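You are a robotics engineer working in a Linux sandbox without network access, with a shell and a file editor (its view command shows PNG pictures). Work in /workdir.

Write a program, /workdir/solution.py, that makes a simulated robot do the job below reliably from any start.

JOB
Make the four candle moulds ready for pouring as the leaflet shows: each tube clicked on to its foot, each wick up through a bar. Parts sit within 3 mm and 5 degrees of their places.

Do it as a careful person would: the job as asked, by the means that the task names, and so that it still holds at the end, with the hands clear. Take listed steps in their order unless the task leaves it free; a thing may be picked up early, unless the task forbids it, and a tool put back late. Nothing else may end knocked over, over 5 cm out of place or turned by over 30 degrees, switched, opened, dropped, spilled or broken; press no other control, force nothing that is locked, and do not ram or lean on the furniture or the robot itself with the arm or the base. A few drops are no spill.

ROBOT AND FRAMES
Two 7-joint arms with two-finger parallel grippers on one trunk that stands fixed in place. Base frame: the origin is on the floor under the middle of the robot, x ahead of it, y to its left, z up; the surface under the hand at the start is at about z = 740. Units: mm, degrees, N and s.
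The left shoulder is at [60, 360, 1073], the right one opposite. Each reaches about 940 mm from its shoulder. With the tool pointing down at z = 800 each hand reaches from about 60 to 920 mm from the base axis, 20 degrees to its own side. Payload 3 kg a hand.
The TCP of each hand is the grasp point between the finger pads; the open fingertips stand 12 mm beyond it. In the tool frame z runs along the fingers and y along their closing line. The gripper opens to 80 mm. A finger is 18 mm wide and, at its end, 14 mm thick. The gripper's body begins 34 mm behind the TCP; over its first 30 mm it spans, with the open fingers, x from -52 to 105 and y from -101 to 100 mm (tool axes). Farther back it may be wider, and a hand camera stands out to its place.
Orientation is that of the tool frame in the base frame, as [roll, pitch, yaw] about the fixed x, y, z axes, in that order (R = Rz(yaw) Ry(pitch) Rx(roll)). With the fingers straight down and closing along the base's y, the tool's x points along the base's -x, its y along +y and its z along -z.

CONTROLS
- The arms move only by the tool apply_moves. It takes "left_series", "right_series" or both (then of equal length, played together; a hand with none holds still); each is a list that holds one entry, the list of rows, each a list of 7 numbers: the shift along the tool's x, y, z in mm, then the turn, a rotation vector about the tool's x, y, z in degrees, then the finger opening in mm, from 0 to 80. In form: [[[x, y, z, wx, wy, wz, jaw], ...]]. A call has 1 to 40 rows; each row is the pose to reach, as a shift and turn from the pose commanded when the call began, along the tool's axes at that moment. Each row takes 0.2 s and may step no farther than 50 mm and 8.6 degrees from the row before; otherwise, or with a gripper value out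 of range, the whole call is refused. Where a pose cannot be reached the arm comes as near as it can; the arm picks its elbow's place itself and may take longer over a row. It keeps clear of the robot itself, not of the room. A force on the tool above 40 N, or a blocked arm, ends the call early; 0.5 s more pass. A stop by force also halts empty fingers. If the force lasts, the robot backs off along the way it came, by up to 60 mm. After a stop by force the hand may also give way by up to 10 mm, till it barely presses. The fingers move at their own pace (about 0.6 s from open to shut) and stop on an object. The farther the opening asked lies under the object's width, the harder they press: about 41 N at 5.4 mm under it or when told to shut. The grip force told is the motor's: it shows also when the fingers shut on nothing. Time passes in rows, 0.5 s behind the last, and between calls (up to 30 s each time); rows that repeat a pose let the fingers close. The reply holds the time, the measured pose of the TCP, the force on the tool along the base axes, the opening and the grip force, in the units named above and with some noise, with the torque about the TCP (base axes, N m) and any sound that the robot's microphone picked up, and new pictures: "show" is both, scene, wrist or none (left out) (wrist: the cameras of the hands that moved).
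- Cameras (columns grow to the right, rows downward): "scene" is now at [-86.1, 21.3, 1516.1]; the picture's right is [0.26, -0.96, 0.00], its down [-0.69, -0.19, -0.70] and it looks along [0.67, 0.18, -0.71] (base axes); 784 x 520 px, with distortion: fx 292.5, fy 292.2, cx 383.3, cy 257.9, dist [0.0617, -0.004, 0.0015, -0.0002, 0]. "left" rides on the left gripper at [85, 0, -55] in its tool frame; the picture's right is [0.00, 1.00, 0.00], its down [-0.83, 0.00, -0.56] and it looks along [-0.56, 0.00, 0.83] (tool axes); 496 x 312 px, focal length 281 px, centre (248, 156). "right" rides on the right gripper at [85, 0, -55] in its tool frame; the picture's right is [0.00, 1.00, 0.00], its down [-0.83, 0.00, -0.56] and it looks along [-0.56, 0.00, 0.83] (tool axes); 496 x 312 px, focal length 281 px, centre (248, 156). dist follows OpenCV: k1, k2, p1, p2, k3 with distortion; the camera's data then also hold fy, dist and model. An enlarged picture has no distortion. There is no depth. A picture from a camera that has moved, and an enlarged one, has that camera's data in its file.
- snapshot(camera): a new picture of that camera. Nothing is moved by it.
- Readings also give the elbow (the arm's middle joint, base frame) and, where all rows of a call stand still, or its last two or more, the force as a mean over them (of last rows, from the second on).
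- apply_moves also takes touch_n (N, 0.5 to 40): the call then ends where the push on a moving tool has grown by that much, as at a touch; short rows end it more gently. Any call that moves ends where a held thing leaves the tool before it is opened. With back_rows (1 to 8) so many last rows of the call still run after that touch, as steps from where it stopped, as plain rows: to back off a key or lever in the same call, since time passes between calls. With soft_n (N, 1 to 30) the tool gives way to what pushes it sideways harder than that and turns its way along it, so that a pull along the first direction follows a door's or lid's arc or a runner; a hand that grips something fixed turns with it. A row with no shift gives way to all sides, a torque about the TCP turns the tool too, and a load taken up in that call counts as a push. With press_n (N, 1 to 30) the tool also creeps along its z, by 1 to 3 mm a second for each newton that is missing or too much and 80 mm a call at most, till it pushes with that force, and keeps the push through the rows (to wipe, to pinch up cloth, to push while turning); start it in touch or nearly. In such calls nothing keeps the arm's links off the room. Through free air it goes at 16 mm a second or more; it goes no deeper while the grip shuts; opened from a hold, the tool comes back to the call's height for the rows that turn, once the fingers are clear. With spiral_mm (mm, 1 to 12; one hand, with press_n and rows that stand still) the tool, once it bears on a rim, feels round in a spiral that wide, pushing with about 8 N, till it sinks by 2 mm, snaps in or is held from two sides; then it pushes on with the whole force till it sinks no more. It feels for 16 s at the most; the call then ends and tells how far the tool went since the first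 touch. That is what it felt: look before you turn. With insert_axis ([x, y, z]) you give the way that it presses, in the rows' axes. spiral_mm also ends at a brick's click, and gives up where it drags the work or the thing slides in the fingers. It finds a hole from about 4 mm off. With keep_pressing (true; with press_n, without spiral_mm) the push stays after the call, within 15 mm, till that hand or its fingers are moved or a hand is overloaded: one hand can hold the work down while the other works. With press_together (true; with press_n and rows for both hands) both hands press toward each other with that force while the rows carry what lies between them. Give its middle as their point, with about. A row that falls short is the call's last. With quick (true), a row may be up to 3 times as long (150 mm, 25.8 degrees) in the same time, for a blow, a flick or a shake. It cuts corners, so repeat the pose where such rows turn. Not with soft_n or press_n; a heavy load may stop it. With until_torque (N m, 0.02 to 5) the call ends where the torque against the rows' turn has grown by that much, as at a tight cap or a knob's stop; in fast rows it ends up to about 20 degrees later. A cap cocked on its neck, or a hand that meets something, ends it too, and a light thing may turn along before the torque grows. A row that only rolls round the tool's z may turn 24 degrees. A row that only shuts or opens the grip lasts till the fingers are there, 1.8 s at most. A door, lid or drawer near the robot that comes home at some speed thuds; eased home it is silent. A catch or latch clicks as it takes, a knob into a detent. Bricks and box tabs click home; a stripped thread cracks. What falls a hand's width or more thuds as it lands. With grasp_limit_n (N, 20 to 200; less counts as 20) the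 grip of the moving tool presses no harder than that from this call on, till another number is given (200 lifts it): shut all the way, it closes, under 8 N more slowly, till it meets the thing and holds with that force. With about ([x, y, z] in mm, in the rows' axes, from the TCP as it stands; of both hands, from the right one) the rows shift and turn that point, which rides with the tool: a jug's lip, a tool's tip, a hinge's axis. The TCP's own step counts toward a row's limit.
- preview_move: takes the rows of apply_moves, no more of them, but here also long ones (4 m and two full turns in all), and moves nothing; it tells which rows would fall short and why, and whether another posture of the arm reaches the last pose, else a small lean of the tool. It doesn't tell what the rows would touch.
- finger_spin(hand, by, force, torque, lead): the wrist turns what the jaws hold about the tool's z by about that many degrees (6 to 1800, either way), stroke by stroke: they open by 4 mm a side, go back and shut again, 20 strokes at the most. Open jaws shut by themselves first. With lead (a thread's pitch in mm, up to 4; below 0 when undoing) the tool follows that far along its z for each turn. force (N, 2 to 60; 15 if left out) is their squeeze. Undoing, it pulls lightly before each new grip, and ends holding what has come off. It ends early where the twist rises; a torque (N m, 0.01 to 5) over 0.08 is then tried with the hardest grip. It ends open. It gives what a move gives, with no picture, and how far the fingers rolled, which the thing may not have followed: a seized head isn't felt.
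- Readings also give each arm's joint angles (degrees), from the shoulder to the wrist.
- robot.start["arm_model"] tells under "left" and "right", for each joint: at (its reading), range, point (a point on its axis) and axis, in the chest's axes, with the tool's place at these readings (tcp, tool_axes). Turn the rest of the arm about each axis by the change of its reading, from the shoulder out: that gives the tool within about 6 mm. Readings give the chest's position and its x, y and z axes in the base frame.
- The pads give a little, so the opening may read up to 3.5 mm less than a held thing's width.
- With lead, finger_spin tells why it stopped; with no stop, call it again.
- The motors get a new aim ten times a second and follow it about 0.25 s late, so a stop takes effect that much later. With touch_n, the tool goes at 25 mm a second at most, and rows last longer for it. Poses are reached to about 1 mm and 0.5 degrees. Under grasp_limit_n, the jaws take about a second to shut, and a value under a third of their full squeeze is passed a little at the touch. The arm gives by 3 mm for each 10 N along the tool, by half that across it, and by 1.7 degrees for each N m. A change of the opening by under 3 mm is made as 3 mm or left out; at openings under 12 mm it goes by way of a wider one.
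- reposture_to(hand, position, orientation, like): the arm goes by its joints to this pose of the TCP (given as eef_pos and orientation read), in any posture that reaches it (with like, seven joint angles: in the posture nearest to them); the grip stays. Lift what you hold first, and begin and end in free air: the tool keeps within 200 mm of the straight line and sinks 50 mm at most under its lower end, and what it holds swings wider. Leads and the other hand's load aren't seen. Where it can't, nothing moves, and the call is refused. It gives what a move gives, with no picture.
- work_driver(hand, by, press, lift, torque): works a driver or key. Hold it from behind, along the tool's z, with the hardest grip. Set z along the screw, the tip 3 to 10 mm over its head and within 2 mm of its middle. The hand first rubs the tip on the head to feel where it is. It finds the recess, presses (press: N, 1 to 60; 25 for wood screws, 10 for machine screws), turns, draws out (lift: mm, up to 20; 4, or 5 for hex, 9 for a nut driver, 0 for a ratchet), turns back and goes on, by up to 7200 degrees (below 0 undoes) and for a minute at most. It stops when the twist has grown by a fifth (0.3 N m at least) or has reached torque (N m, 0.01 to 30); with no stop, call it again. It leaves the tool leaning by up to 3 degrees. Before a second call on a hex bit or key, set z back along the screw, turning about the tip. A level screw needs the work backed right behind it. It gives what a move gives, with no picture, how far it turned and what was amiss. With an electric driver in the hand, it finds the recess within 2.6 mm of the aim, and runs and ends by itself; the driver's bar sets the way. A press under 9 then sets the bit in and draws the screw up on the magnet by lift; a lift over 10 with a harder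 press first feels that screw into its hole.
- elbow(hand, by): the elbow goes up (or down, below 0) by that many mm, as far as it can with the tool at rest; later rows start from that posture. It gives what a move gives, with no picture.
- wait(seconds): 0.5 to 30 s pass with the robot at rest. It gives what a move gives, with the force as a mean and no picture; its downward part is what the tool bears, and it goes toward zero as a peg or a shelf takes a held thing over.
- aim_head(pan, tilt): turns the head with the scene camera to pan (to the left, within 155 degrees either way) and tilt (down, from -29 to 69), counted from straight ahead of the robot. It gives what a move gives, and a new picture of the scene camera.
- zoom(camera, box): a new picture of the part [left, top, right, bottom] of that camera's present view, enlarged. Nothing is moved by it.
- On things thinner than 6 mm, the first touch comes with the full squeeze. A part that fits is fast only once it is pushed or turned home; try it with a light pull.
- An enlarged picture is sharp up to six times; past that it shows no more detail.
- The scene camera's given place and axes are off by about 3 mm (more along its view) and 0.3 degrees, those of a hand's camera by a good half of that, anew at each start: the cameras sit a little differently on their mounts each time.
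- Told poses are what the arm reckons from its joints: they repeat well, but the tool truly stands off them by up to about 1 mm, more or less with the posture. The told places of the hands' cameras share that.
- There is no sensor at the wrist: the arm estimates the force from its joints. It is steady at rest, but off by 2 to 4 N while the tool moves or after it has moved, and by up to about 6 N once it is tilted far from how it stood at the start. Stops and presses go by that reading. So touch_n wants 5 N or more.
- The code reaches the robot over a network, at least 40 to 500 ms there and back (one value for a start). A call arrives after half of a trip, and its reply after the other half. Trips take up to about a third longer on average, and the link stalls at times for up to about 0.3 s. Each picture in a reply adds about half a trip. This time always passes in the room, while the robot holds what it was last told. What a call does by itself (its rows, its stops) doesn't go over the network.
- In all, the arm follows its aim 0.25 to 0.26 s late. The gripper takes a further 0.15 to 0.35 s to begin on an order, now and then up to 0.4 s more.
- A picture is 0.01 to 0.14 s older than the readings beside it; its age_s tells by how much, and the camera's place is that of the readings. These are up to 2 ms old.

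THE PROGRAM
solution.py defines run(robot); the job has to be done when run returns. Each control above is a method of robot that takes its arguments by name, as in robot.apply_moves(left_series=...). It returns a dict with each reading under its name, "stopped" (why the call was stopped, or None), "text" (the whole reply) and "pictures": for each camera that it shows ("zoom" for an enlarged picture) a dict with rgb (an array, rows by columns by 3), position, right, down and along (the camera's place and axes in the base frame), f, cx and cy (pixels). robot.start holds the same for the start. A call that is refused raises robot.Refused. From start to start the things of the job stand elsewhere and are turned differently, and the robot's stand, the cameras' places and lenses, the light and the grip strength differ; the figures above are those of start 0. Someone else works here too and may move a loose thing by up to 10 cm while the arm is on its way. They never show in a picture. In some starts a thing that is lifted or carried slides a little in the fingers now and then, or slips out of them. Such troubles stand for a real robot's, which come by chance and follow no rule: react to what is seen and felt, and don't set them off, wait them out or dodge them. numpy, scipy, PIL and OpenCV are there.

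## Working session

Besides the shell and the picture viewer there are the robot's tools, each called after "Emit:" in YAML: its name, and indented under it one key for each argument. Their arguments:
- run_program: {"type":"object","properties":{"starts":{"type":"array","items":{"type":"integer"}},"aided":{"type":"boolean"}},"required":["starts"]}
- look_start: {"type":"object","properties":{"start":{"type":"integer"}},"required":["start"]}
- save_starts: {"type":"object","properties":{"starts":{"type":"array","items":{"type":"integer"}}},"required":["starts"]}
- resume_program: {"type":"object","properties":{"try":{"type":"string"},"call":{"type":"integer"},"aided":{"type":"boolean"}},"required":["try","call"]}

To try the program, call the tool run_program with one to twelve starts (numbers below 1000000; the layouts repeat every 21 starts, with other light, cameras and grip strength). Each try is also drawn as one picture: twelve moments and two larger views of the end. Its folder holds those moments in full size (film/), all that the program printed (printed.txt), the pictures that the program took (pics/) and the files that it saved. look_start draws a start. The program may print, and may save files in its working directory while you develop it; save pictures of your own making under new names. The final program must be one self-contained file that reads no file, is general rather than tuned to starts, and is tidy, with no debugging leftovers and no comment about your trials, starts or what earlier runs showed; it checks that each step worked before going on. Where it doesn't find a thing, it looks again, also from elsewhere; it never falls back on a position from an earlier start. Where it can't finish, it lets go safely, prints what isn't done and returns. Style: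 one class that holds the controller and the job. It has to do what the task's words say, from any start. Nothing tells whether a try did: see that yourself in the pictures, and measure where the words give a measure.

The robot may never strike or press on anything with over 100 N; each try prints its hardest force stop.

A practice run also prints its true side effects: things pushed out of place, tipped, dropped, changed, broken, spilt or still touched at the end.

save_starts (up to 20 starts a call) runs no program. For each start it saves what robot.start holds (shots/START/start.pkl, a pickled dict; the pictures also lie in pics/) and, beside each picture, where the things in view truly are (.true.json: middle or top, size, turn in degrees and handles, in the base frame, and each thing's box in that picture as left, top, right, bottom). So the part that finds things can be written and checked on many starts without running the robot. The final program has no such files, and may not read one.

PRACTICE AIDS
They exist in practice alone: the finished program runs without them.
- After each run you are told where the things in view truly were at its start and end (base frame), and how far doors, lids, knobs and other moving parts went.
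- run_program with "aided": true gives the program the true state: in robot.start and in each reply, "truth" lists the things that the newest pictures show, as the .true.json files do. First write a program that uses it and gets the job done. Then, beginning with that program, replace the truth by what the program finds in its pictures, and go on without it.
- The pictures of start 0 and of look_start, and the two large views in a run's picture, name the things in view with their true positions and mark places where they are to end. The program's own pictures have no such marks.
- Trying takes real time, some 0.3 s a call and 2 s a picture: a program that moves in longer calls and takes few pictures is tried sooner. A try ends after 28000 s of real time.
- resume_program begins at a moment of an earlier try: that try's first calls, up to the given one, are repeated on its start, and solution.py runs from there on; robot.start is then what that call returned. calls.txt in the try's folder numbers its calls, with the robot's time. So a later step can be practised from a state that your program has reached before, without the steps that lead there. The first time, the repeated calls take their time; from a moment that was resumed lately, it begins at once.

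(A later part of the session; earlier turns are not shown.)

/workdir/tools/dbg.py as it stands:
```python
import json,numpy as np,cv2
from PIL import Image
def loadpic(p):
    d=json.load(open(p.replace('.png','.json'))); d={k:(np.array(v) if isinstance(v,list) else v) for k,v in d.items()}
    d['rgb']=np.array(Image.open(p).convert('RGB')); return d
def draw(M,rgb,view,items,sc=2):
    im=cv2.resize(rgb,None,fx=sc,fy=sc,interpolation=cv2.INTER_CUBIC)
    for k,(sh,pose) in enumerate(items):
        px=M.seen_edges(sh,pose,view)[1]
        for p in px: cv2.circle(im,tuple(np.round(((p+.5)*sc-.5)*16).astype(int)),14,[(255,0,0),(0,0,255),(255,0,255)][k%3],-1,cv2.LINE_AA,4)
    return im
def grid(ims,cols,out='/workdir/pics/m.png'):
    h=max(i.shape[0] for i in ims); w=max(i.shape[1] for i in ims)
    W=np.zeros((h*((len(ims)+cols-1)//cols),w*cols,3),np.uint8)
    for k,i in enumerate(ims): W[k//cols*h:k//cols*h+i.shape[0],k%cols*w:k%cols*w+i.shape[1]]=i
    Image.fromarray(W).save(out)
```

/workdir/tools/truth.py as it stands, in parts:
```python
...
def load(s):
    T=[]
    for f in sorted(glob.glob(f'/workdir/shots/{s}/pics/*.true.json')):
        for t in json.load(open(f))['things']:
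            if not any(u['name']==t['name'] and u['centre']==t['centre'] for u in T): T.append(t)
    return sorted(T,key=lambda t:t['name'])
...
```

```bash
cd /workdir && sed -n 120,474p src/c_vision.py
```

```text
    keep[keep] = ~hidden(points[keep], eye, view.covers if covers is None else covers)
    return points[keep], pixels[keep], unit(along[keep]) @ [[0, 1], [-1, 0]], keep.sum() / facing


def edge_peaks(view, pixels, normals, reach):
    """Offsets and strengths (0 to 1) of the picture's edges across each edge point."""
    steps = np.arange(-reach - 2, reach + 3)
    line = pixels[:, None] + steps[:, None] * normals[:, None]
    side = 1.5 * (normals @ [[0, 1], [-1, 0]])[:, None]
    before, middle, after = (tones_at(view, line + k * side) for k in (-1, 0, 1))
    profile = (before + middle + after) / 3
    slope = length(profile[:, 2:] - profile[:, :-2]) / 2
    plain = slope * np.exp(GAMMA * (profile[:, 1:-1, 0] - 5))  # undoes the logarithm
    left, peak, right = plain[:, :-2], plain[:, 1:-1], plain[:, 2:]
    clean = np.maximum(slope[:, 1:-1] - length(after - before)[:, 2:-2] / 2, 0) ** 2
    strength = clean / (clean + view.faint ** 2) * ((peak >= left) & (peak > right))
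    fine = (right - left) / np.maximum(2 * (2 * peak - left - right), 1e-6)
    return steps[2:-2] + np.clip(fine, -0.5, 0.5), strength


def directions(normals):
    """Sorts picture normals into twelve directions."""
    return np.round(np.arctan2(normals[:, 1], normals[:, 0]) * 12 / np.pi).astype(int) % 12


def balance(normals):
    """Weights that sum to one and keep edges of one direction from outvoting the rest."""
    index = directions(normals)
    count = np.bincount(index, minlength=12) / len(index)
    weights = (count[index] + 0.6 * (count[index - 1] + count[index - 11]) + 0.03) ** -0.6
    return weights / weights.sum()


def account_for(shape, pose, view):
    """Notes that the thing hides what is behind it, and that its edges are no other's."""
    for pixel in seen_edges(shape, pose, view)[1]:
        radius = int(np.clip(shape.radius / 35, 2, 8) * pixels_per_mm(view, pose[:3, 3]) + 0.5)
        cv2.circle(view.taken, tuple(pixel.round().astype(int).tolist()), radius, 1, -1)
    if shape.kind != "board":
        view.covers.append((shape, pose))


def support(shape, pose, views, enough=0.6):
    """How well the views bear the shape's edges out (0 to 1), if enough of them show."""
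    scores, shares = [0.0], [1e-6]
    for view in views:
        points, pixels, normals, share = seen_edges(shape, pose, view)
        if len(points) > 10:
            slack = max(0.9, 0.33 * pixels_per_mm(view, points.mean(0)))
            offset, strength = edge_peaks(view, pixels, normals, int(2 * slack) + 1)
            borne = (strength * np.exp(-0.5 * (offset / slack) ** 2)).max(1)
            taken = view.taken[pixels[:, 1].astype(int), pixels[:, 0].astype(int)] > 0
            scores.append(np.where(taken, np.minimum(borne, 0.4), borne) @ balance(normals))
            shares.append(share)
    return np.average(scores, weights=shares) * min(1, sum(shares) / enough) ** 0.5


def fit(shape, pose, views, doubt, expected=None, slacks=(1.5, 0.8, 0.4, 0.2), enough=0.6):
    """Draws the pose on to the edges of the views; returns its support and the pose.

    doubt: how far the pose may lie from the expected one, in mm and degrees about x, y, z.
    """
    expected = pose if expected is None else expected
    stiffness = np.diag(1 / np.square(np.asarray(doubt, float)))
    for slack in slacks:
        sets = []
        for view in views:
            points, pixels, normals, _ = seen_edges(shape, pose, view)
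            if len(points) < 6:
                continue
            arms = np.radians(points - pose[:3, 3])
            motions = [X, Y, Z, np.cross(X, arms), np.cross(Y, arms), np.cross(Z, arms)]
            rates = np.column_stack([np.sum((project(view, points + m) - pixels) * normals, 1)
                                     for m in motions])
            sigma = max(0.7, slack * pixels_per_mm(view, points.mean(0)))
            sets.append((rates, sigma, *edge_peaks(view, pixels, normals, int(3 * sigma) + 2)))
        drift = np.r_[pose[:3, 3] - expected[:3, 3], rotation_vector(pose @ inv(expected))]
        step = np.zeros(6)
        for _ in range(6):
            matrix, pull = stiffness.copy(), -stiffness @ drift
            for rates, sigma, offset, strength in sets:
                weight = strength * np.exp(-0.5 * ((offset - (rates @ step)[:, None]) / sigma) ** 2)
                weight /= (weight.sum(1, keepdims=True) + 0.3) * 2 * sigma ** 2
                weight *= min(1, 40 / len(rates))  # neighbouring points err alike
                matrix += rates.T @ (rates * weight.sum(1, keepdims=True))
                pull += rates.T @ (weight * offset).sum(1)
            step = np.linalg.solve(matrix, pull)
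        if shape.sides == ROUND:
            step[3:] -= pose[:3, 2] * (pose[:3, 2] @ step[3:])
        pose = shift(step[:3]) @ turned(pose, step[3:])
    return support(shape, pose, views, enough), pose


def edge_maps(view, cell):
    """How strongly an edge of each of twelve directions shows in cells of that many pixels."""
    if cell not in view.maps:
        dx, dy = (cv2.Sobel(view.tones, cv2.CV_32F, *order, scale=1 / 8)
                  for order in ((1, 0), (0, 1)))
        xx, xy, yy = (np.einsum("ijk,ijk->ij", a, b) for a, b in ((dx, dx), (dx, dy), (dy, dy)))
        power = np.hypot(xx - yy, 2 * xy)
        strength = power / (power + np.float32(1.5 * view.faint) ** 2)
        heading = np.arctan2(2 * xy, xx - yy)
        layers = []
        for k in range(12):
            layer = strength * np.clip(3.5 * np.cos(heading - k * np.pi / 6) - 2.4, 0, 1)
            layer = cv2.dilate(layer, np.ones((cell | 1, cell | 1), np.uint8))
            layers.append(cv2.GaussianBlur(layer, (0, 0), 0.4 * cell)[::cell, ::cell].copy())
        layers = np.array(layers) - 0.5 * np.mean(layers, 0)
        view.maps[cell] = np.pad(layers, ((0, 0), (BORDER, BORDER + 1), (BORDER, BORDER + 1)))
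    return view.maps[cell]


def best_first(pairs):
    return sorted(pairs, key=lambda pair: -pair[0])


def slide(shape, poses, view, reach, grain=1.5, peaks=1, covers=None):
    """Slides each pose across the view by up to `reach` mm; (score, pose) pairs, best first."""
    scale = pixels_per_mm(view, np.mean([pose[:3, 3] for pose in poses], 0))
    cell = min((2, 3, 4, 6, 9, 14), key=lambda size: abs(size - grain * scale))
    span = min(int(reach * scale / cell) + 1, BORDER)
    maps = edge_maps(view, cell)[:, BORDER - span:, BORDER - span:]
    windows = np.lib.stride_tricks.sliding_window_view(maps, (2 * span + 1,) * 2, (1, 2))
    found = []
    for pose in poses:
        _, pixels, normals, share = seen_edges(shape, pose, view, covers)
        if len(pixels) < 12:
            continue
        pixels, normals = (a[::len(a) // 130 + 1] for a in (pixels, normals))
        column, row = np.round(pixels / cell).astype(int).T
        weights = np.float32(balance(normals) * min(1, share / 0.6) ** 0.5)
        scores = np.tensordot(weights, windows[directions(normals), row, column], 1)
        for _ in range(peaks):
            down, right = np.unravel_index(scores.argmax(), scores.shape)
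            step = view.camera[:3, :2] @ (right - span, down - span) * cell
            found.append((scores.max(), shift(step / pixels_per_mm(view, pose[:3, 3])) @ pose))
            cv2.circle(scores, (int(right), int(down)), 8, -1.0, -1)
    return best_first(found)


def track(shape, pose, view, reach, doubt):
    """Finds a thing again near its pose, however little of it shows; support and pose."""
    starts = [pose] + [start for _, start in slide(shape, [pose], view, reach)]
    return best_first(fit(shape, start, [view], doubt, pose if reach < 20 else start,
                          (3, 1.5, 0.8, 0.4, 0.2)[2 * (reach < 20):], 0.05) for start in starts)[0]


def level(shape, pose):
    """The pose without its tilt, if it nearly stands or lies flat."""
    up = pose[:3, 2]
    if abs(up[2]) > np.cos(np.radians(5.5)):
        return turned(pose, swing(up, Z * np.sign(up[2])))
    if abs(up[2]) < np.sin(np.radians(2.5)) and shape.kind != "wick":
        return turned(pose, swing(up, up * (1, 1, 0)))
    return pose


def is_fallen_wick(shape, pose):
    return shape.kind == "wick" and pose[2, 2] < 0.5


def settle_wick(shape, pose, views):
    """The fine fit of a fallen wick; its height and slope can be told only where its tab shows."""
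    score, pose = fit(shape, pose, views, (2, 2, 0.02, 0.02, 0.02, 4))
    if max(seen_edges(shape, pose, view, view.fingers)[3] for view in views) < 0.85:
        return score, pose
    sight = unit(pose[:3, 3] - views[0].camera[:3, 3])
    axis = unit(np.cross(sight, pose[:3, 2]))
    for step in (8, 4):
        fits = [fit(shape, shift(way * sight) @ turned(pose, tilt * axis), views, (6,) * 6,
                    enough=1) for way, tilt in product((-step, 0, step), repeat=2)]
        fits.append((support(shape, pose, views, 1), pose))
        pose = best_first((score - apart(found, pose)[0] / 150, found)
                          for score, found in fits)[0][1]
    return support(shape, pose, views), pose


def settle(shape, pose, views, floors):
    """The fine fit of a loose thing, set on one of the floors if it can be; support and pose."""
    if is_fallen_wick(shape, pose):
        return settle_wick(shape, pose, views)
    slacks = 0.8, 0.4, 0.3
    score, pose = fit(shape, pose, views, (4, 4, 4, 6, 6, 6), slacks=slacks)
    sight = unit(pose[:3, 3] - views[-1].camera[:3, 3])
    for stance, tilt in ((level(shape, pose), 0.01), (pose, 3)):
        fits = best_first(fit(shape, shift(sight * gap / max(-sight[2], 0.3)) @ stance, views,
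                              (4, 4, 0.02, tilt, tilt, 6), slacks=slacks)
                          for gap in bottom(shape, stance) - floors if abs(gap) < 7)
        if fits and fits[0][0] > min(score - 0.15, 0.55):
            return fits[0]
    return score, pose


def identify(shape, pose, view, floors):
    """Finds a loose thing in a close view, given its rough pose; support and pose."""
    up = pose[:3, 2]
    fallen = is_fallen_wick(shape, pose)
    flat = pose if fallen or abs(up[2]) < 0.6 else turned(pose, swing(up, Z * np.sign(up[2])))
    plain = [turned(flat, Z * a) for a in range(-27, 28, 9)]
    tilted = [pose] + [turned(flat, twist) for twist in ring(6, 11, 0)]
    if shape.kind == "bar":
        tilted += [flat @ turn(X * a) for a in (-40, -25, 25, 40, 90)]
    best, choices, doubt = (0.0, pose), (plain, tilted), (6, 6, 2, 10, 10, 10)
    if fallen:
        sink = swing(up, unit(up * (1, 1, 0)) - 0.08 * Z)  # to how it lies on a level floor
        choices = plain, [turned(turned(pose, sink), Z * a) for a in range(-27, 28, 9)]
        doubt = 6, 6, 0.02, 0.02, 0.02, 10
    for reach, stances in product((30, 6), choices):
        pixel = project(view, best[1][:3, 3])
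        guesses = [shift(on_level(view, pixel, floor + stance[2, 3] - bottom(shape, stance))
                         - stance[:3, 3]) @ stance for stance in stances for floor in floors]
        for (_, start), slacks in product(slide(shape, guesses, view, reach, 1.2)[:3],
                                          ((2.5, 1.5, 0.8, 0.4), (1, 0.7, 0.4))):
            score, found = fit(shape, start, [view], doubt, slacks=slacks)
            score -= 0.04 * max(min(abs(bottom(shape, found) - floors)) - 3, 0)
            if score > best[0] and looks_right(shape, found, view):
                best = score, found
    return settle(shape, best[1], [view], floors) if best[0] else best


def in_hand(shape, held, tool, view):
    """Finds a thing between the pads, where it may have slid; its support and pose in the tool."""
    def merit(score, pose):
        shown, before = (len(seen_edges(shape, at, view)[0]) + 1 for at in (pose, held))
        return score * min(1, shown / before) ** 0.7 - sum(apart(pose, held)) / 300

    back, sink = inv(tool), tool[2, :3] * (-1, 0, -1)
    view = Record(**{**vars(view), "camera": back @ view.camera,
                     "covers": [(cover, back @ pose) for cover, pose in view.covers]})
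    still = fit(shape, held, [view], (0.25, 0.25, 0.25, 0.3, 0.7, 0.3), enough=0.15)
    ways = range(0, SLIDES[shape.kind] + 1, 5)
    slid = max((fit(shape, shift(way * sink) @ turn(Y * a) @ held, [view], (3, 0.5, 3, 1, 6, 1),
                    slacks=(3, 1.5, 0.8, 0.4, 0.2), enough=0.15)
                for way in ways for a in (-8, 0, 8)), key=lambda found: merit(*found))
    return slid if merit(*slid) > still[0] + 0.05 else still


def is_pale_line(pose, view):
    """Whether a wick's rod at this pose would be paler than what shows on both sides of it."""
    rod = carry(pose, np.outer(range(-40, 51, 5), Z))
    rod = rod[~hidden(rod, view.camera[:3, 3], view.covers)]
    side = unit(np.cross(pose[:3, 2], (pose - view.camera)[:3, 3]))
    if len(rod) < 5:
        return False
    pixels = np.array([project(view, rod + way * side) for way in (-6, 6, -2, -1, 0, 1, 2)])
    paleness = np.median(tones_at(view, pixels) @ (1, -1, -1), 1)
    return paleness[2:].max() > paleness[:2].max() + 0.15


def looks_right(shape, pose, view):
    """Whether the colours inside the outline suit this kind of thing."""
    points = carry(pose, 0.75 * shape.cloud[::len(shape.cloud) // 80 + 1])
    pixels = project(view, points[~hidden(points, view.camera[:3, 3], view.covers)])
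    pixels = pixels[np.all((pixels > 0) & (pixels < view.size), 1)]
    if len(pixels) < 0.2 * len(points):
        return False
    light, red, _ = tones_at(view, pixels[None])[0].T
    teal = np.mean(red < -0.25)
    if shape is LEAFLET:
        return 0.05 < np.mean(light < np.quantile(light, 0.7) - 0.4) < 0.5
    if is_fallen_wick(shape, pose):
        return is_pale_line(pose, view)
    if shape.kind != "bar":
        return teal > 0.6 if shape.kind == "foot" else teal < 0.5 or shape.kind == "wick"
    middle, eye = pose[:3, 3], view.camera[:3, 3]
    around = carry(pose, ring(ROUND, 22, 0, stretch=24))
    light_around, red_around, _ = tones_at(view, project(view, around)[None])[0].T
    if pixels_per_mm(view, middle) > 1.4 and abs(unit(eye - middle) @ pose[:3, 2]) > 0.6:
        spot = carry(pose, list(product(np.arange(-4, 4.1, 1.3), np.arange(-4, 4.1, 1.3), [0])))
        hole = tones_at(view, project(view, spot)[None])[0, :, 0]
        if np.median(light) - hole.min() < 0.3 and not hidden(spot, eye, view.covers).any():
            return False
    bases = [cover for cover in view.covers if cover[0] is BASE]
    if pixels_per_mm(view, middle) > 2.5 and hidden(3 * around - 2 * eye, eye, bases).mean() > 0.3:
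        return True  # the base behind it is of the same wood
    return (np.quantile(light, 0.7) < np.quantile(light_around, 0.7)
            and np.median(red) > np.quantile(red_around, 0.35) + 0.04)


def overlap(first, second):
    """Whether two things, each a shape and its pose, would lie well inside each other."""
    for (shape, pose), (other, at) in ((first, second), (second, first)):
        points = carry(inv(at) @ pose, 0.8 * shape.cloud[::len(shape.cloud) // 200 + 1])
        inside = np.any([(points @ h[:, :3].T < h[:, 3] + 2).all(1) for h in other.hulls], 0)
        if inside.mean() > 0.2:
            return True
    return False


def stands_out(shape, spot, view, reach):
    """Whether anything shows near the spot that could be such a thing."""
    pixel, half = project(view, spot), (reach + 10) * pixels_per_mm(view, spot)
    (left, top), (right, bottom) = np.clip([pixel - half, pixel + half], 0, None).astype(int)
    patch = view.tones[top:bottom:2, left:right:2]
    if shape.kind == "foot":
        return np.sum(patch[..., 1] < -0.25) > 60
    sharp = np.abs(patch[1:, 1:, 0] - patch[:-1, :-1, 0]) > 0.12
    return np.sum(sharp & (view.taken[top:bottom:2, left:right:2][1:, 1:] == 0)) > 15


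def sweep(shape, rests, view, floor, keep):
    """Seeks a resting shape all over the view; (support, pose) pairs, best first.

    floor tells the height of the surface at a place, or at rows of places.
    """
    large = shape.radius > 100
    reach, grain = (110 if shape is BASE or shape is BOARD else 55), (5 if large else 2)
    spots = [spot for spot in spots_in(view, floor(np.zeros(3)) + rests[0][0][2, 3], reach / 0.55)
             if stands_out(shape, spot, view, reach + large * shape.radius)]
    found = []
    for (resting, period), spot in product(rests, spots):
        arm = length(carry(resting, shape.corners)[:, :2]).max()
        count = int(np.ceil(np.radians(period) * arm / grain / 2.2))
        ground = floor(spot)
        place = shift(*on_level(view, project(view, spot), ground + resting[2, 3])[:2], ground)
        poses = [place @ turn(Z * period * (k / count - 0.5)) @ resting for k in range(count)]
        for score, pose in slide(shape, poses, view, reach, grain, 3, [])[:3]:
            for _ in range(2):
                height = floor(pose[:3, 3]) + resting[2, 3]
                if shape.kind == "wick":  # it may bridge a step
                    cloud = carry(pose, shape.cloud)
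                    height = pose[2, 3] + max(floor(cloud) - cloud[:, 2])
                pose[:3, 3] = on_level(view, project(view, pose[:3, 3]), height)
            found.append((score, pose))
    chosen = []
    for _, pose in best_first(found):
        if len(chosen) < keep and in_workspace(pose[:3, 3], shape.radius) and not any(
                length(pose[:3, 3] - other[:3, 3]) < 6 and angle(pose[:3, 2], other[:3, 2]) < 20
                and (angle(pose[:3, 0], other[:3, 0]) < 20 or not large) for other in chosen
        ) and looks_right(shape, pose, view):
            chosen.append(pose)
    doubt = (20, 20, 1, 0.3, 0.3, 5) if large else (8, 8, 1.5, 5, 5, 6)
    if large:  # their outlines have look-alikes close by, such as a printed frame
        rough = [fit(shape, pose, [view], doubt, slacks=(8, 4, 2))[1] for pose in chosen]
        chosen = rough + [shift(way) @ pose for pose in rough for way in ring(8, 8, 0)]
    return best_first(fit(shape, pose, [view], doubt, slacks=(2.5, 1.5, 0.8, 0.5))
                      for pose in chosen)


def in_workspace(point, margin):
    return point[0] > TABLE_FRONT and min(
        length(point[:2] - shoulder[:2]) for shoulder in SHOULDERS.values()) < 920 + margin


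def spots_in(view, level, step):
    """Places at that height whose surroundings together fill the view."""
    spots, row = [], 0.0
    while row < view.size[1]:
        pitch = step * pixels_per_mm(view, on_level(view, (view.size[0] / 2, row), level))
        pitch = np.clip(pitch, 20, view.size[1] / 2)
        spots += [on_level(view, (column, row + pitch / 2), level)
                  for column in np.arange(pitch / 2, view.size[0], pitch)]
        row += pitch
    return [spot for spot in spots if in_workspace(spot, step)]
```

```bash
cd /workdir && cat tools/replay.py; cat tools/mont.py; cat tools/edit.py; cat tools/build.sh; P=runs/037_start212/pics; python tools/mont.py /tmp/m1.png 3 0.6 $P/596_zoom.png $P/598_zoom.png $P/600_zoom.png $P/606_zoom.png $P/608_zoom.png $P/616_zoom.png
```

```text
import os; os.environ['OMP_NUM_THREADS']='1'
import sys; sys.path.insert(0,'/workdir/tools')
import pickle,glob,time
import lib0 as M
from lib0 import *
from dbg import draw,grid
np.set_printoptions(precision=2,suppress=True,linewidth=200)
def shapes(): return [BASE,LEAFLET,BOARD,BOARD]+sorted((s.shape for s in M.make_seats()),key=lambda s:s.kind!='tube')+[RACK,FINGER]
SH=shapes()
def unpack(a):
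    if isinstance(a,list): return [unpack(x) for x in a]
    if isinstance(a,dict) and 'members' in a: return Record(kind='group',sides=4,members=[(SH[i],p) for i,p in a['members']])
    if isinstance(a,dict) and 'shape' in a: return SH[a['shape']]
    if isinstance(a,dict) and 'view' in a:
        c=a['camera']; rgb=cv2.imdecode(a['rgb'],1)
        v=M.make_view(dict(rgb=rgb,position=c[:3,3],right=c[:3,0],down=c[:3,1],along=c[:3,2],f=a['f'],cx=a['centre'][0],cy=a['centre'][1]),fingers=[(SH[i],p) for i,p in a['covers']]); v.rgb=rgb
        return v
    return a
def rec(f):
    d=pickle.load(open(f,'rb')); a=unpack(d[1])
    v=[x for x in a[2:] if isinstance(x,(Record,list))][0]
    return Record(name=d[0],args=a,k=d[2],res=d[3],truth=d[4] if len(d)>4 else [],shape=a[0],sid=d[1][0]['shape'],views=v if isinstance(v,list) else [v],file=f,id=f.split('/')[-3][:3]+f.split('start')[1].replace('/o/','#').replace('.pkl','').join('s '))
def recs(pat,names=None,kinds=None):
    for f in sorted(glob.glob('/workdir/runs/'+pat+'/o/*.pkl')):
        d=pickle.load(open(f,'rb'))
        if (names is None or d[0] in names) and (kinds is None or SH[d[1][0]['shape']].kind in kinds): yield rec(f)
import sys
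from PIL import Image, ImageDraw
out=sys.argv[1]; cols=int(sys.argv[2]); sc=float(sys.argv[3]); fs=sys.argv[4:]
ims=[Image.open(f).convert('RGB') for f in fs]
w=int(max(i.width for i in ims)*sc); h=int(max(i.height for i in ims)*sc)
W=Image.new('RGB',(cols*w,((len(ims)+cols-1)//cols)*h))
for k,(i,f) in enumerate(zip(ims,fs)):
    s=min(w/i.width,h/i.height)
    j=i.resize((int(i.width*s),int(i.height*s)),Image.LANCZOS); ImageDraw.Draw(j).text((3,3),f.split('/')[-1],fill=(255,255,0))
    W.paste(j,((k%cols)*w,(k//cols)*h))
W.save(out)
import re
class F:
    def __init__(s,n): s.p='/workdir/src/'+n+'.py'; s.t=open(s.p).read()
    def __enter__(s): return s
    def __exit__(s,*a):
        if a[0] is None: open(s.p,'w').write(s.t)
    def sub(s,a,b):
        assert s.t.count(a)==1,(s.t.count(a),a); s.t=s.t.replace(a,b)
    def fn(s,name,new):
        m=re.search(r'^def '+name+r'\(.*?(?=^\S|\Z)'.replace(r'.*?',r'.*?:\n.*?'),s.t,re.S|re.M)
        s.t=s.t[:m.start()]+(new.strip('\n')+'\n\n\n' if new else '')+s.t[m.end():]
    def meth(s,name,new):
        m=re.search(r'^    def '+name+r'\(.*?(?=^    def |^    # --|^    @|^\S|\Z)',s.t,re.S|re.M)
        s.t=s.t[:m.start()]+(new.strip('\n')+'\n\n' if new else '')+s.t[m.end():]
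cd /workdir
cat src/a_head.py src/b_parts.py src/c_vision.py src/d_plan.py > tools/lib0.py
[ -f src/e_job.py ] && cat src/e_job.py >> tools/lib0.py
if [ -f src/e_job.py ]; then
 if [ "$1" = final ]; then cp tools/lib0.py solution.py; else cat tools/lib0.py src/z_dev.py > solution.py; fi
fi
python -m py_compile solution.py
```

View /tmp/m1.png

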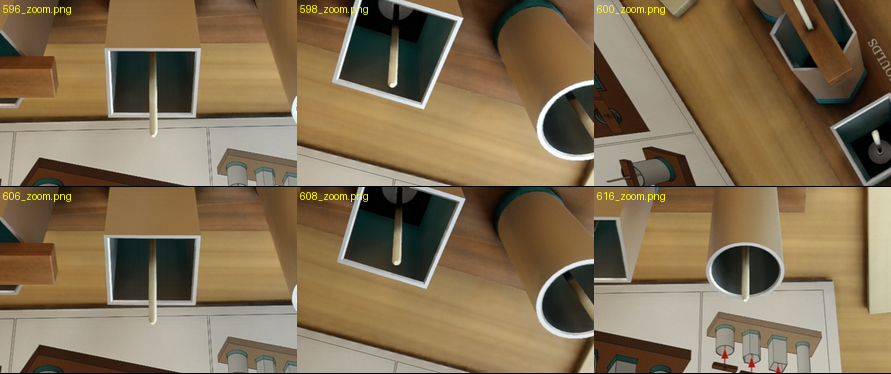

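```bash
cd /workdir && cat src/z_dev.py && sed -n 743,859p src/e_job.py
```

```text
# ==== DEV ====
import sys, time, pickle, os, traceback
np.set_printoptions(precision=1, suppress=True, linewidth=200)
_D=Record(n=0,truth=[],job=None,calls=0)
def _p(pose):
    return '%s tilt%.1f yaw%.1f'%(pose[:3,3].round(1),angle(pose[:3,2],Z),np.degrees(np.arctan2(pose[1,0],pose[0,0])))
def _d(a,b): return 'd%s r%s'%((a[:3,3]-b[:3,3]).round(1),rotation_vector(a@inv(b)).round(1))
def _truth(shape,pose):
    c=[t for t in _D.truth if t['name'].split()[-1]==shape.kind.replace('group','base')]
    if not c: return ''
    t=min(c,key=lambda t:length(t['centre']-pose[:3,3]))
    return ' TRUE err%s yaw%.0f tilt%.0f'%((pose[:3,3]-t['centre']).round(1),t['yaw'],t['tilt'])
def _e(t):
    c=[length(x['centre']-t.pose[:3,3]) for x in _D.truth if x['name'].split()[-1]==t.shape.kind]
    return '(E%.0f)'%min(c) if c and min(c)>3.5 and t is not _D.job.parts[0] else ''
_mv=make_view
def make_view(picture,*a,**k):
    v=_mv(picture,*a,**k); v.rgb=picture['rgb']; v.call=_D.calls; return v
def _draw(tag,view,items):
    _D.n+=1; sc=2 if view.size[0]<600 else 1
    im=cv2.resize(view.rgb,None,fx=sc,fy=sc,interpolation=cv2.INTER_CUBIC)
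    for k,(sh,pose) in enumerate(items):
        for p in seen_edges(sh,pose,view,None if len(items)<3 else [])[1]: cv2.circle(im,tuple(np.round(((p+.5)*sc-.5)*16).astype(int).tolist()),8+8*sc,[(255,0,0),(0,0,255),(255,0,255)][k%3],-1,cv2.LINE_AA,4)
    cv2.imwrite('o/%03d.jpg'%_D.n,im[...,::-1]); return '#%03d'%_D.n
def _sid(sh):
    return -1 if sh is FINGER else -2 if sh is RACK else [i-(i>4) for i,t in enumerate(_D.job.things) if t.shape is sh][0]
def _pack(a):
    if isinstance(a,Record) and hasattr(a,'tones'): return dict(view=1,rgb=cv2.imencode('.png',a.rgb)[1],camera=a.camera,f=a.f,centre=a.centre,covers=[(_sid(s),p) for s,p in a.covers])
    if isinstance(a,Record) and hasattr(a,'members'): return dict(shape=0,members=[(_sid(s),p) for s,p in a.members])
    if isinstance(a,Record) and hasattr(a,'edges'): return dict(shape=_sid(a))
    if isinstance(a,list): return [_pack(x) for x in a]
    return a
def _wrap(name):
    f=globals()[name]
    def g(shape,pose,*a,**k):
        r=f(shape,pose,*a,**k)
        if 'self' in sys._getframe(1).f_locals and shape.kind!='fingers' and sys._getframe(1).f_code.co_name!='verify':
            v=[x for x in a if isinstance(x,(Record,list))][0]; v=v[-1] if isinstance(v,list) else v
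            P=a[0]@r[1] if name=='in_hand' else r[1]
            print('   ',name,shape.kind,'%.2f'%r[0],_p(P),_d(r[1],pose),_truth(shape,P),_draw(name,v,[(shape,P)]))
            pickle.dump((name,_pack([shape,pose,*a]),k,r,_D.truth),open('o/%03d.pkl'%_D.n,'wb'))
        return r
    globals()[name]=g
for _n in ('track','settle','identify','in_hand','fit'): _wrap(_n)
_sw=sweep; _S={}
def sweep(*a):
    r=_sw(*a)
    for sc,p in r: _S[p.tobytes()]=sc
    return r
class _Robot:
    def __init__(s,r): s.r=r; s.start=r.start; s.Refused=r.Refused
    def __getattr__(s,n):
        def call(**k):
            try: r=getattr(s.r,n)(**k); _D.calls+=1
            except s.Refused as e: print('    REFUSED',n,e); raise
            if r.get('truth') and r.get('pictures'): _D.truth=r['truth']
            return r
        return call
class Dev(MouldAssembler):
    def play(s,arm,poses,origin=None,**o):
        r=super().play(arm,poses,origin,**o)
        if not poses: return r
        snd=[l for l in s.state['text'].split('\n') if 'sound' in l or 'heard' in l or 'click' in l]
        if r or o or snd or max(apart(s.tool(arm),poses[-1]))>2 or (len(poses)==2 and poses[0] is poses[1]):
            print('    c%d'%_D.calls,arm.name[0],len(poses),o or '','at',s.tool(arm)[:3,3],_d(s.tool(arm),poses[-1]),'F',s.state[arm.name+'_force'],'gap',s.gap(arm),'part z%.1f'%(s.tool(arm)@arm.held)[2,3] if arm.load else '',r or '',snd or '')
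        if not r and max(apart(s.tool(arm),poses[-1]))>4 and not o: print('      TEXT',[l for l in s.state['text'].split('\n') if not l.startswith(('left_','right_','chest','head','t:'))])
        return r
    def inspect(s,*a):
        r=super().inspect(*a); print('    inspect %.1f mm %.1f deg'%r); return r
    def lower(s,*a):
        r=super().lower(*a); print('    height %.1f'%r); return r
    def first_survey(s):
        super().first_survey(); pickle.dump([t.pose for t in s.things],open('things.pkl','wb'))
    def attempt(s,name,*a):
        r=super().attempt('!!! c%d '%_D.calls+name,*a)
        if not r: print('    at c%d'%_D.calls,s.state.get('stopped'),[l for l in s.state.get('text','').split('\n') if 'heard' in l])
        return r
    def plan(s,thing,seat,*a):
        t=time.process_time(); m=super().plan(thing,seat,*a)
        if not m: print('  plan NONE',_p(thing.pose)); pickle.dump(([t.pose for t in s.things],[t.seat and t.seat.name for t in s.things]),open('none%d.pkl'%_D.calls,'wb')); return m
        T=np.array([m.pick,m.place]); c=np.column_stack([T[:,:3,3],angle(T[:,:3,2],-Z)*np.sign(T[:,2,0]),postures(m.arm,T)[1][:,[2,6]]])
        print('  plan',m.arm.name,'cost%.1f'%m.cost,'direct' if m.seat else 'RELAY','w%.0f'%m.grip.width,'pick',c[0].round().astype(int),'place',c[1].round().astype(int),'%.1fs'%(time.process_time()-t))
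        return m
    def fill(s,seat):
        print('==',seat.name,'t%.0f call %d cpu%.0f'%(s.state['t'],_D.calls,time.process_time())); return super().fill(seat)
    def take_stock(s,view,*a,**k):
        old=[t.pose for t in s.things]; r=super().take_stock(view,*a,**k)
        print('  stock c%d'%_D.calls,_draw('stock',view,[(t.shape,t.pose) for t in s.known()]),'; '.join(t.shape.kind+(' LOST' if t.pose is None else str(t.pose[:3,3].round().astype(int))+'t%.0f'%angle(t.pose[:3,2],Z)+('s%.0f'%(100*_S[t.pose.tobytes()]) if t.pose.tobytes() in _S else '')+_e(t)) for t,o in zip(s.things,old) if t.pose is not o and (o is None or t.pose is None or apart(o,t.pose)[0]>7 or _e(t))))
        return r
def run(robot):
    os.makedirs('o',exist_ok=True); out=sys.stdout; sys.stdout=open('log.txt','w',buffering=1)
    try:
        _D.job=j=Dev(_Robot(robot))
        if os.path.exists('/workdir/src/exp.py'): exec(open('/workdir/src/exp.py').read(),globals()); experiment(j)
        else: j.run()
        print('END t%.0f calls %d cpu %.0f'%(j.state['t'],_D.calls,time.process_time()))
    except Exception: traceback.print_exc(file=sys.stdout)
    sys.stdout=out
def restore(j,run,ns):
    r=j.robot; r.start['pictures']={a.name:r.snapshot(camera=a.name)['pictures'][a.name] for a in j.arms}
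    for a in j.arms:
        a.opening=j.gap(a)
        if j.tool(a)[2,3]<1000: j.go(a,shift(80*Z)@j.tool(a))
        r.start['pictures'][a.name]=r.snapshot(camera=a.name)['pictures'][a.name]; j.calibrate(a)
    for t,p in zip(j.things,pickle.load(open(f'/workdir/runs/{run}/things.pkl','rb'))): t.pose=p
    for n in ns:
        seat=j.seats[n]; t=j.loose(seat.shape)[0]; t.seat=seat; seat.tries=1; j.note(t,j.base.pose@seat.pose)
    def part_in(self, seat):
        return next((thing for thing in self.things if thing.seat is seat), None)

    def open_seats(self):
        """The empty seats under which the mould is complete, in the leaflet's order."""
        return [seat for seat in self.seats
                if not self.part_in(seat) and all(map(self.part_in, seat.below))]

    def bring(self, thing, seat):
        """Takes a thing to its seat, by way of the table where need be; without one, aside."""
        thing.seat = None
        for _ in range(6):
            move = self.approach(thing, seat)
            if seat and not all(map(self.part_in, seat.below)):
                raise RuntimeError("a part that belongs under it has left its place")
            self.go(move.arm, move.pick @ shift(0, 0, -32))
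            if move.drag:
                self.drag(thing, move)
                continue
            self.take_hold(move.arm, thing, move.grip, move.pick)
            if move.seat:
                return self.put_in(move.arm, seat, move.goal)
            self.set_down(move.arm, move.goal)
            if not seat:
                return None
        raise RuntimeError("no grip takes it to its place")

    def blocks(self, thing, seat):
        """Whether a loose thing lies in or over a seat."""
        points = carry(inv(self.base.pose @ seat.pose) @ thing.pose, thing.shape.cloud)
        corners = seat.shape.corners
        return any((length(points[:, :2]) < length(corners[:, :2]).max() + 3)
                   & (points[:, 2] > corners[:, 2].min() - 2))

    def fill(self, seat):
        if seat is self.seats[len(MOULDS)] and seat.tries < 3 and self.base.pose is not None:
            for thing in self.shut_in():
                self.bring(thing, None)
        self.search(lambda: self.base.pose is not None and self.loose(seat.shape))
        if self.base.pose is None:
            raise RuntimeError("the base is nowhere to be seen")
        thing = min(self.loose(seat.shape), default=None, key=lambda part: (
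            not self.blocks(part, seat), part.tries, apart(part.pose, self.base.pose @ seat.pose)))
        for other in self.loose():
            if other is not thing and self.blocks(other, seat):
                return self.bring(other, None)
        if not thing:
            raise RuntimeError("it is nowhere to be seen")
        thing.tries += 1
        return self.bring(thing, seat)

    def recover(self, seat):
        """Empties the hands and looks at where the work on a seat broke off, and at the base."""
        places = [self.tool(arm)[:3, 3] for arm in self.arms
                  if apart(self.tool(arm), PARKED[arm.name])[0] > 50]
        move, self.move = self.move, None
        if move and move.thing.pose is not None:
            self.shunned.append(move.place if move.arm.load else move.pick)
        for arm in self.arms:
            if arm.load:
                self.put_away(arm)
        if self.base.pose is not None and any(
                all(abs(carry(inv(self.base.pose), place))[:2] < (230, 120)) for place in places):
            fallen = self.look_into(seat)
            self.check_wicks()
            if fallen and self.all_found():
                return
        for place in places:
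            self.take_stock(self.view_from_above(place))
        if self.base.pose is not None:
            self.take_stock(self.view_from_above(self.base.pose[:3, 3]))
        self.search(self.all_found)
        for other in self.open_seats():
            self.look_into(other)

    def look_over(self):
        """Looks at the finished moulds from the side; a bar off its place is loose again."""
        arm = self.beside_base()
        for bar in [part for part in self.known() if part.shape.kind == "bar"]:
            seat, bar.seat = bar.seat, None
            self.accept(bar, seat, bar.seated, *self.inspect(arm, bar, seat, bar.seated))

    def finish(self):
        """Lets go of everything, clears the hands and tells what isn't done."""
        for arm in self.arms:
            if arm.load and not self.attempt("letting go", self.put_away, arm) and arm.load:
                below = shift(Z * (self.table - self.tool(arm)[2, 3])) @ self.tool(arm) @ arm.held
                if self.attempt("letting go", self.lower, arm, below, TOUCH):
                    self.attempt("letting go", self.release, arm)
            self.attempt("clearing the hands", self.park, [arm])
        missing = [seat.name for seat in self.seats if not self.part_in(seat)]
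        print("Not done: " + ", ".join(missing) if missing else "All four moulds are ready.")

    def attempt(self, name, step, *arguments):
        """Runs a step and tells whether it worked."""
        try:
            step(*arguments)
        except (RuntimeError, ValueError, self.robot.Refused) as trouble:
            print(f"{name}: {trouble}")
            return False
        return True

    def run(self):
        if any(self.attempt("first look", self.first_survey) for _ in range(3)):
            while seats := [seat for seat in self.open_seats() if seat.tries < MAX_TRIES]:
                seats[0].tries += 1
                if not self.attempt(seats[0].name, self.fill, seats[0]):
                    self.attempt("recovering", self.recover, seats[0])
                if any(arm.load for arm in self.arms):
                    break
                if not self.open_seats():
                    self.attempt("last look", self.look_over)
        self.finish()


def run(robot):
    MouldAssembler(robot).run()
```

```bash
cd /workdir && cat runs/037_start212/pics/600_zoom.json; python - <<'E'
import json,glob,numpy as np
from PIL import Image
for f in sorted(glob.glob('runs/037_start212/pics/*.json')):
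    n=int(f.split('/')[-1][:3])
    if n<440: continue
    d=json.load(open(f))
    im=Image.open(f[:-4]+'png')
    try:
        p=np.array(d['position']);R=np.array([d['right'],d['down'],d['along']])
    except KeyError as e:
        print(d.keys());break
    q=R@(np.array([669,9,749])-p); u=q[:2]/q[2]*d['f']+[d['cx'],d['cy']]
    c=np.array([(im.width/2-d['cx'])/d['f'],(im.height/2-d['cy'])/d['f'],1])@R; c=p+c*(745-p[2])/c[2]
    print(n,p.round(),c.round()[:2],round(d['f']),'BAR' if 0<u[0]<im.width and 0<u[1]<im.height else '',end=' | ')
E
```

```text
{"position": [730.5, 251.3, 1059.3], "right": [-0.8683, 0.4959, -0.0068], "down": [0.4959, 0.8684, -0.0001], "along": [0.0059, -0.0035, -1.0], "f": 550.0, "cx": 486.2, "cy": 305.8, "age_s": 0.022}444 [556.  34. 917.] [586.  49.] 482 BAR | 446 [552.  28. 867.] [581.  46.] 442  | 455 [727. 107. 990.] [728. -13.] 302 BAR | 460 [727. 104. 980.] [726.  -6.] 304 BAR | 469 [727. 104. 981.] [727.  34.] 447 BAR | 478 [727. 105. 980.] [725.  34.] 449 BAR | 482 [556. 261. 927.] [564. 228.] 481  | 484 [530. 254. 878.] [564. 229.] 492  | 492 [ 725.  203. 1005.] [727.  88.] 410 BAR | 497 [726. 208. 988.] [725.  88.] 415 BAR | 502 [724. 208. 999.] [727. 102.] 497 BAR | 508 [ 808. -111.  935.] [ 808. -133.] 477  | 510 [806. -92. 886.] [ 808. -137.] 489  | 522 [ 565.  225. 1037.] [829. 228.] 858  | 525 [ 682.  174. 1052.] [761. 298.] 523  | 528 [ 726.  251. 1059.] [576. 297.] 550  | 529 [ 726.  251. 1059.] [618. 139.] 547  | 530 [ 726.  251. 1059.] [838. 367.] 550  | 531 [ 726.  251. 1059.] [880. 209.] 547  | 534 [ 565.  224. 1037.] [829. 228.] 858  | 537 [ 644.  273. 1046.] [785. 239.] 668  | 540 [ 730.  251. 1059.] [807. 110.] 550  | 541 [ 730.  251. 1059.] [888. 253.] 547  | 542 [ 730.  251. 1059.] [571. 245.] 550  | 543 [ 730.  251.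 1059.] [653. 387.] 547  | 546 [ 565.  224. 1036.] [828. 228.] 854  | 549 [ 682.  173. 1050.] [762. 298.] 519  | 553 [ 726.  251. 1059.] [573. 297.] 550  | 554 [ 726.  251. 1059.] [615. 139.] 547  | 555 [ 726.  251. 1059.] [836. 366.] 550  | 556 [ 726.  251. 1059.] [877. 208.] 547  | 559 [ 564.  224. 1036.] [829. 228.] 858  | 562 [ 682.  174. 1052.] [761. 297.] 519  | 565 [ 726.  249. 1059.] [573. 297.] 550  | 566 [ 726.  249. 1059.] [616. 139.] 547  | 567 [ 726.  249. 1059.] [835. 368.] 550  | 568 [ 726.  249. 1059.] [877. 209.] 547  | 571 [ 565.  224. 1037.] [827. 228.] 854  | 574 [ 681.  172. 1052.] [762. 297.] 524  | 577 [ 727.  249. 1059.] [574. 297.] 550  | 578 [ 727.  249. 1059.] [617. 139.] 547  | 579 [ 727.  249. 1059.] [837. 368.] 550  | 580 [ 727.  249. 1059.] [878. 209.] 547  | 583 [ 565.  225. 1037.] [827. 227.] 858  | 587 [ 682.  173. 1052.] [761. 298.] 521  | 590 [ 726.  250. 1059.] [572. 298.] 550  | 591 [ 726.  250. 1059.] [616. 140.] 547  | 592 [ 726.  250. 1059.] [834. 369.] 550  | 593 [ 726.  250. 1059.] [876. 211.] 547  | 596 [ 564.  223. 1037.] [828. 228.] 858  | 598 [ 654.  206. 1042.] [780. 283.] 769  | 600 [ 730.  251. 1059.] [808. 108.] 550  | 601 [ 730.  251. 1059.] [889. 251.] 547  | 602 [ 730.  251. 1059.] [572. 243.] 550  | 603 [ 730.  251. 1059.] [654. 385.] 547  | 606 [ 565.  224. 1036.] [827. 228.] 858  | 608 [ 658.  207. 1045.] [783. 283.] 752  | 610 [ 733.  252. 1059.] [807. 110.] 550  | 611 [ 733.  252. 1059.] [888. 252.] 547  | 612 [ 733.  252. 1059.] [571. 246.] 550  | 613 [ 733.  252. 1059.] [654. 388.] 547  | 616 [ 563.  304. 1036.] [850. 308.] 810  | 619 [ 753.  286. 1059.] [861. 170.] 550  | 620 [ 753.  286. 1059.] [904. 328.] 547  | 621 [ 753.  286. 1059.] [599. 241.] 550  | 622 [ 753.  286. 1059.] [642. 400.] 547  | 625 [ 720.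  184. 1060.] [583. 269.] 550  | 626 [ 720.  184. 1060.] [584. 105.] 547  | 627 [ 720.  184. 1060.] [855. 270.] 550  | 628 [ 720.  184. 1060.] [855. 106.] 547  | 634 [ 698. -330.  925.] [ 722. -323.] 476  | 636 [ 682. -337.  878.] [ 722. -322.] 492  | 644 [459.  82. 861.] [514.  81.] 431  | 654 [493.  82. 926.] [519.  79.] 476  | 657 [476.  78. 878.] [519.  79.] 494  | 665 [ 723.  364. 1005.] [724. 248.] 415  | 669 [723. 368. 989.] [723. 249.] 429  | 677 [ 723.  368. 1024.] [726. 257.] 497  | 
```

```bash
cd /workdir && P=runs/037_start212/pics; python tools/mont.py /tmp/m1.png 3 0.9 $P/522_zoom.png $P/525_zoom.png $P/537_zoom.png $P/616_zoom.png $P/626_zoom.png $P/529_zoom.png; sed -n 440,462p runs/037_start212/calls.txt; sed -n 616,742p src/e_job.py
```

```text
440 657.2 s reposture_to
441 658.4 s apply_moves
442 658.4 s zoom
443 659.5 s apply_moves
444 660.5 s apply_moves
445 661.5 s apply_moves
446 662.4 s apply_moves
447 662.5 s zoom
448 670.8 s apply_moves
449 672.0 s apply_moves
450 673.7 s apply_moves
451 673.8 s zoom
452 677.7 s apply_moves
453 681.1 s reposture_to
454 682.2 s apply_moves
455 685.5 s reposture_to
456 687.0 s apply_moves
457 687.1 s zoom
458 691.2 s apply_moves
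459 691.3 s zoom
460 692.3 s apply_moves
461 695.2 s apply_moves
462 696.4 s apply_moves
    def sight(self, arm, points):
        """Measures how the part sits in the fingers, in a picture that also shows the points."""
        thing, tool = arm.load, self.tool(arm)
        corners = carry(tool @ arm.held, thing.shape.corners)
        sunk = corners - Z * SLIDES[thing.shape.kind]
        view = self.close_up(arm, np.vstack([corners, sunk, points]), 12)
        score, held = in_hand(thing.shape, arm.held, tool, self.focus(view, thing))
        if score < SEEN:
            raise RuntimeError("it does not sit in the fingers as it should")
        arm.held, thing.pose = held, tool @ held
        return view

    def lower(self, arm, goal, force):
        """Lowers the held thing till it bears with that force; returns how far from the goal."""
        tool = goal @ inv(arm.held)
        deepest = shift(-Z * (3 + 0.7 * force)) @ tool  # the arm gives by that much
        if self.line(arm, tool, deepest, step=1.5, touch_n=force):
            return (self.tool(arm) @ arm.held - goal)[2, 3]
        self.play(arm, [self.tool(arm)] * 2, origin=deepest)
        return np.inf

    def line_up(self, arm, seat, local):
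        """Brings the held part, by sight, exactly over the pose `local` of the base's frame."""
        def tool_at(height):
            return shift(height * Z) @ self.base.pose @ local @ inv(arm.held)

        self.travel(arm, tool_at(seat.entry + 20))
        outline, seen, wick = carry(self.base.pose @ local, seat.shape.corners), False, []
        outline = outline[outline[:, 2] < outline[:, 2].min() + 12]
        for look in range(4):
            before = tool_at(0)
            view = self.sight(arm, outline)
            seen |= self.follow_base(view)
            if look and not seen:
                raise RuntimeError("its seat is not where it was")
            if seat.shape.kind == "tube":
                wick.append(self.wick_support(seat, view))
                if look and max((score for score, share in wick if share > 0.1), default=1) < SEEN:
                    raise RuntimeError("its wick does not stand in the foot")
            if gaps_along(arm, [tool_at(3)], self.room(arm.load))[0] <= 0:
                raise RuntimeError("it has slid too far in the fingers")
            for _ in range(4):
                if max(apart(self.tool(arm), tool_at(seat.lead + 7))) > 0.3:
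                    self.go(arm, tool_at(seat.lead + 7), step=15)
            if look and max(apart(before, tool_at(0))) < 2:
                return

    def wick_support(self, seat, view):
        """How well the view bears out the wick under a seat, and what share of it would show."""
        wick = self.part_in(seat.below[1])
        score = track(wick.shape, wick.pose, self.focus(view, wick), 3, (2, 2, 2, 0.5, 0.5, 0.5))[0]
        return score, seen_edges(wick.shape, wick.pose, view)[3]

    def put_in(self, arm, seat, goal):
        """Puts the held part into its seat and makes sure that it sits there."""
        thing, local = arm.load, inv(self.base.pose) @ goal
        for _ in range(3):
            self.line_up(arm, seat, local)
            above = self.tool(arm)
            if self.lower(arm, self.base.pose @ local, TOUCH) < seat.play:
                for force in PUSHES if thing.shape.kind == "tube" else ():
                    if not self.clicked:
                        self.lower(arm, self.tool(arm) @ arm.held, force)
                if self.clicked or thing.shape.kind != "tube":
                    break
            self.go(arm, above, step=4)
        else:
            raise RuntimeError("it does not go home")
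        for again in (True, True, False):
            tool = self.tool(arm)
            self.release(arm)
            distance, twist = self.inspect(arm, thing, seat, local)
            if not (again and thing.shape.kind == "bar" and (distance > 1.2 or twist > 2.5)):
                break
            self.take_hold(arm, thing, arm.grip, tool)
            self.go(arm, shift(5 * Z) @ self.base.pose @ local @ inv(arm.held))
            self.lower(arm, self.base.pose @ local, TOUCH)
        self.accept(thing, seat, local, distance, twist)

    def accept(self, thing, seat, local, distance, twist):
        """Notes a part as seated, if it is near enough to its place."""
        if distance > 2.8 or twist > 4.5:
            raise RuntimeError("it sits askew")
        thing.seat = seat
        self.note(thing, self.base.pose @ local)

    def inspect(self, arm, thing, seat, local):
        """Looks at a part just let go; returns by how many mm and degrees it is off its place."""
        shape = thing.shape
        if shape.kind == "tube":
            return 0, 0  # it can't have clicked anywhere else
        view = self.close_up(arm, carry(thing.pose, shape.corners), 14)
        self.follow_base(view)
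        goal = self.base.pose @ local
        score, thing.pose = track(shape, goal, self.focus(view, thing), 5, (3, 3, 0.1, 1, 1, 4))
        if score < SEEN:
            raise RuntimeError("it is not to be seen in its place")
        if shape.kind == "bar" and self.wick_support(seat, view)[0] < 0.2:
            raise RuntimeError("the wick does not show above it")
        return apart(thing.pose, goal)

    def set_down(self, arm, goal):
        """Puts the held thing on the table."""
        self.travel(arm, shift(25 * Z) @ goal @ inv(arm.held))
        try:
            self.sight(arm, carry(goal, arm.load.shape.corners))
            self.go(arm, shift(8 * Z) @ goal @ inv(arm.held))
        except RuntimeError:
            if not arm.load:
                raise
        self.lower(arm, goal, TOUCH)
        self.release(arm)

    def put_away(self, arm):
        """Sets the held thing down on a clear spot, in whichever way the grip allows."""
        thing = arm.load
        shape, room = thing.shape, self.room(thing)
        hold = Record(**{**vars(arm.grip), "tool": inv(arm.held)})
        for poses in self.stops(thing, shape.rests, shape.odd_rests):
            costs, tools = min((best_holds(arm, shape, [hold], shift(3 * Z) @ pose, room, False)
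                                for pose in poses), key=lambda option: option[0][0])
            if np.isfinite(costs[0]):
                return self.set_down(arm, tools[0] @ arm.held)
        raise RuntimeError("there is no place to set it down")

    # ------------------------------------------------------------------------ the job
```

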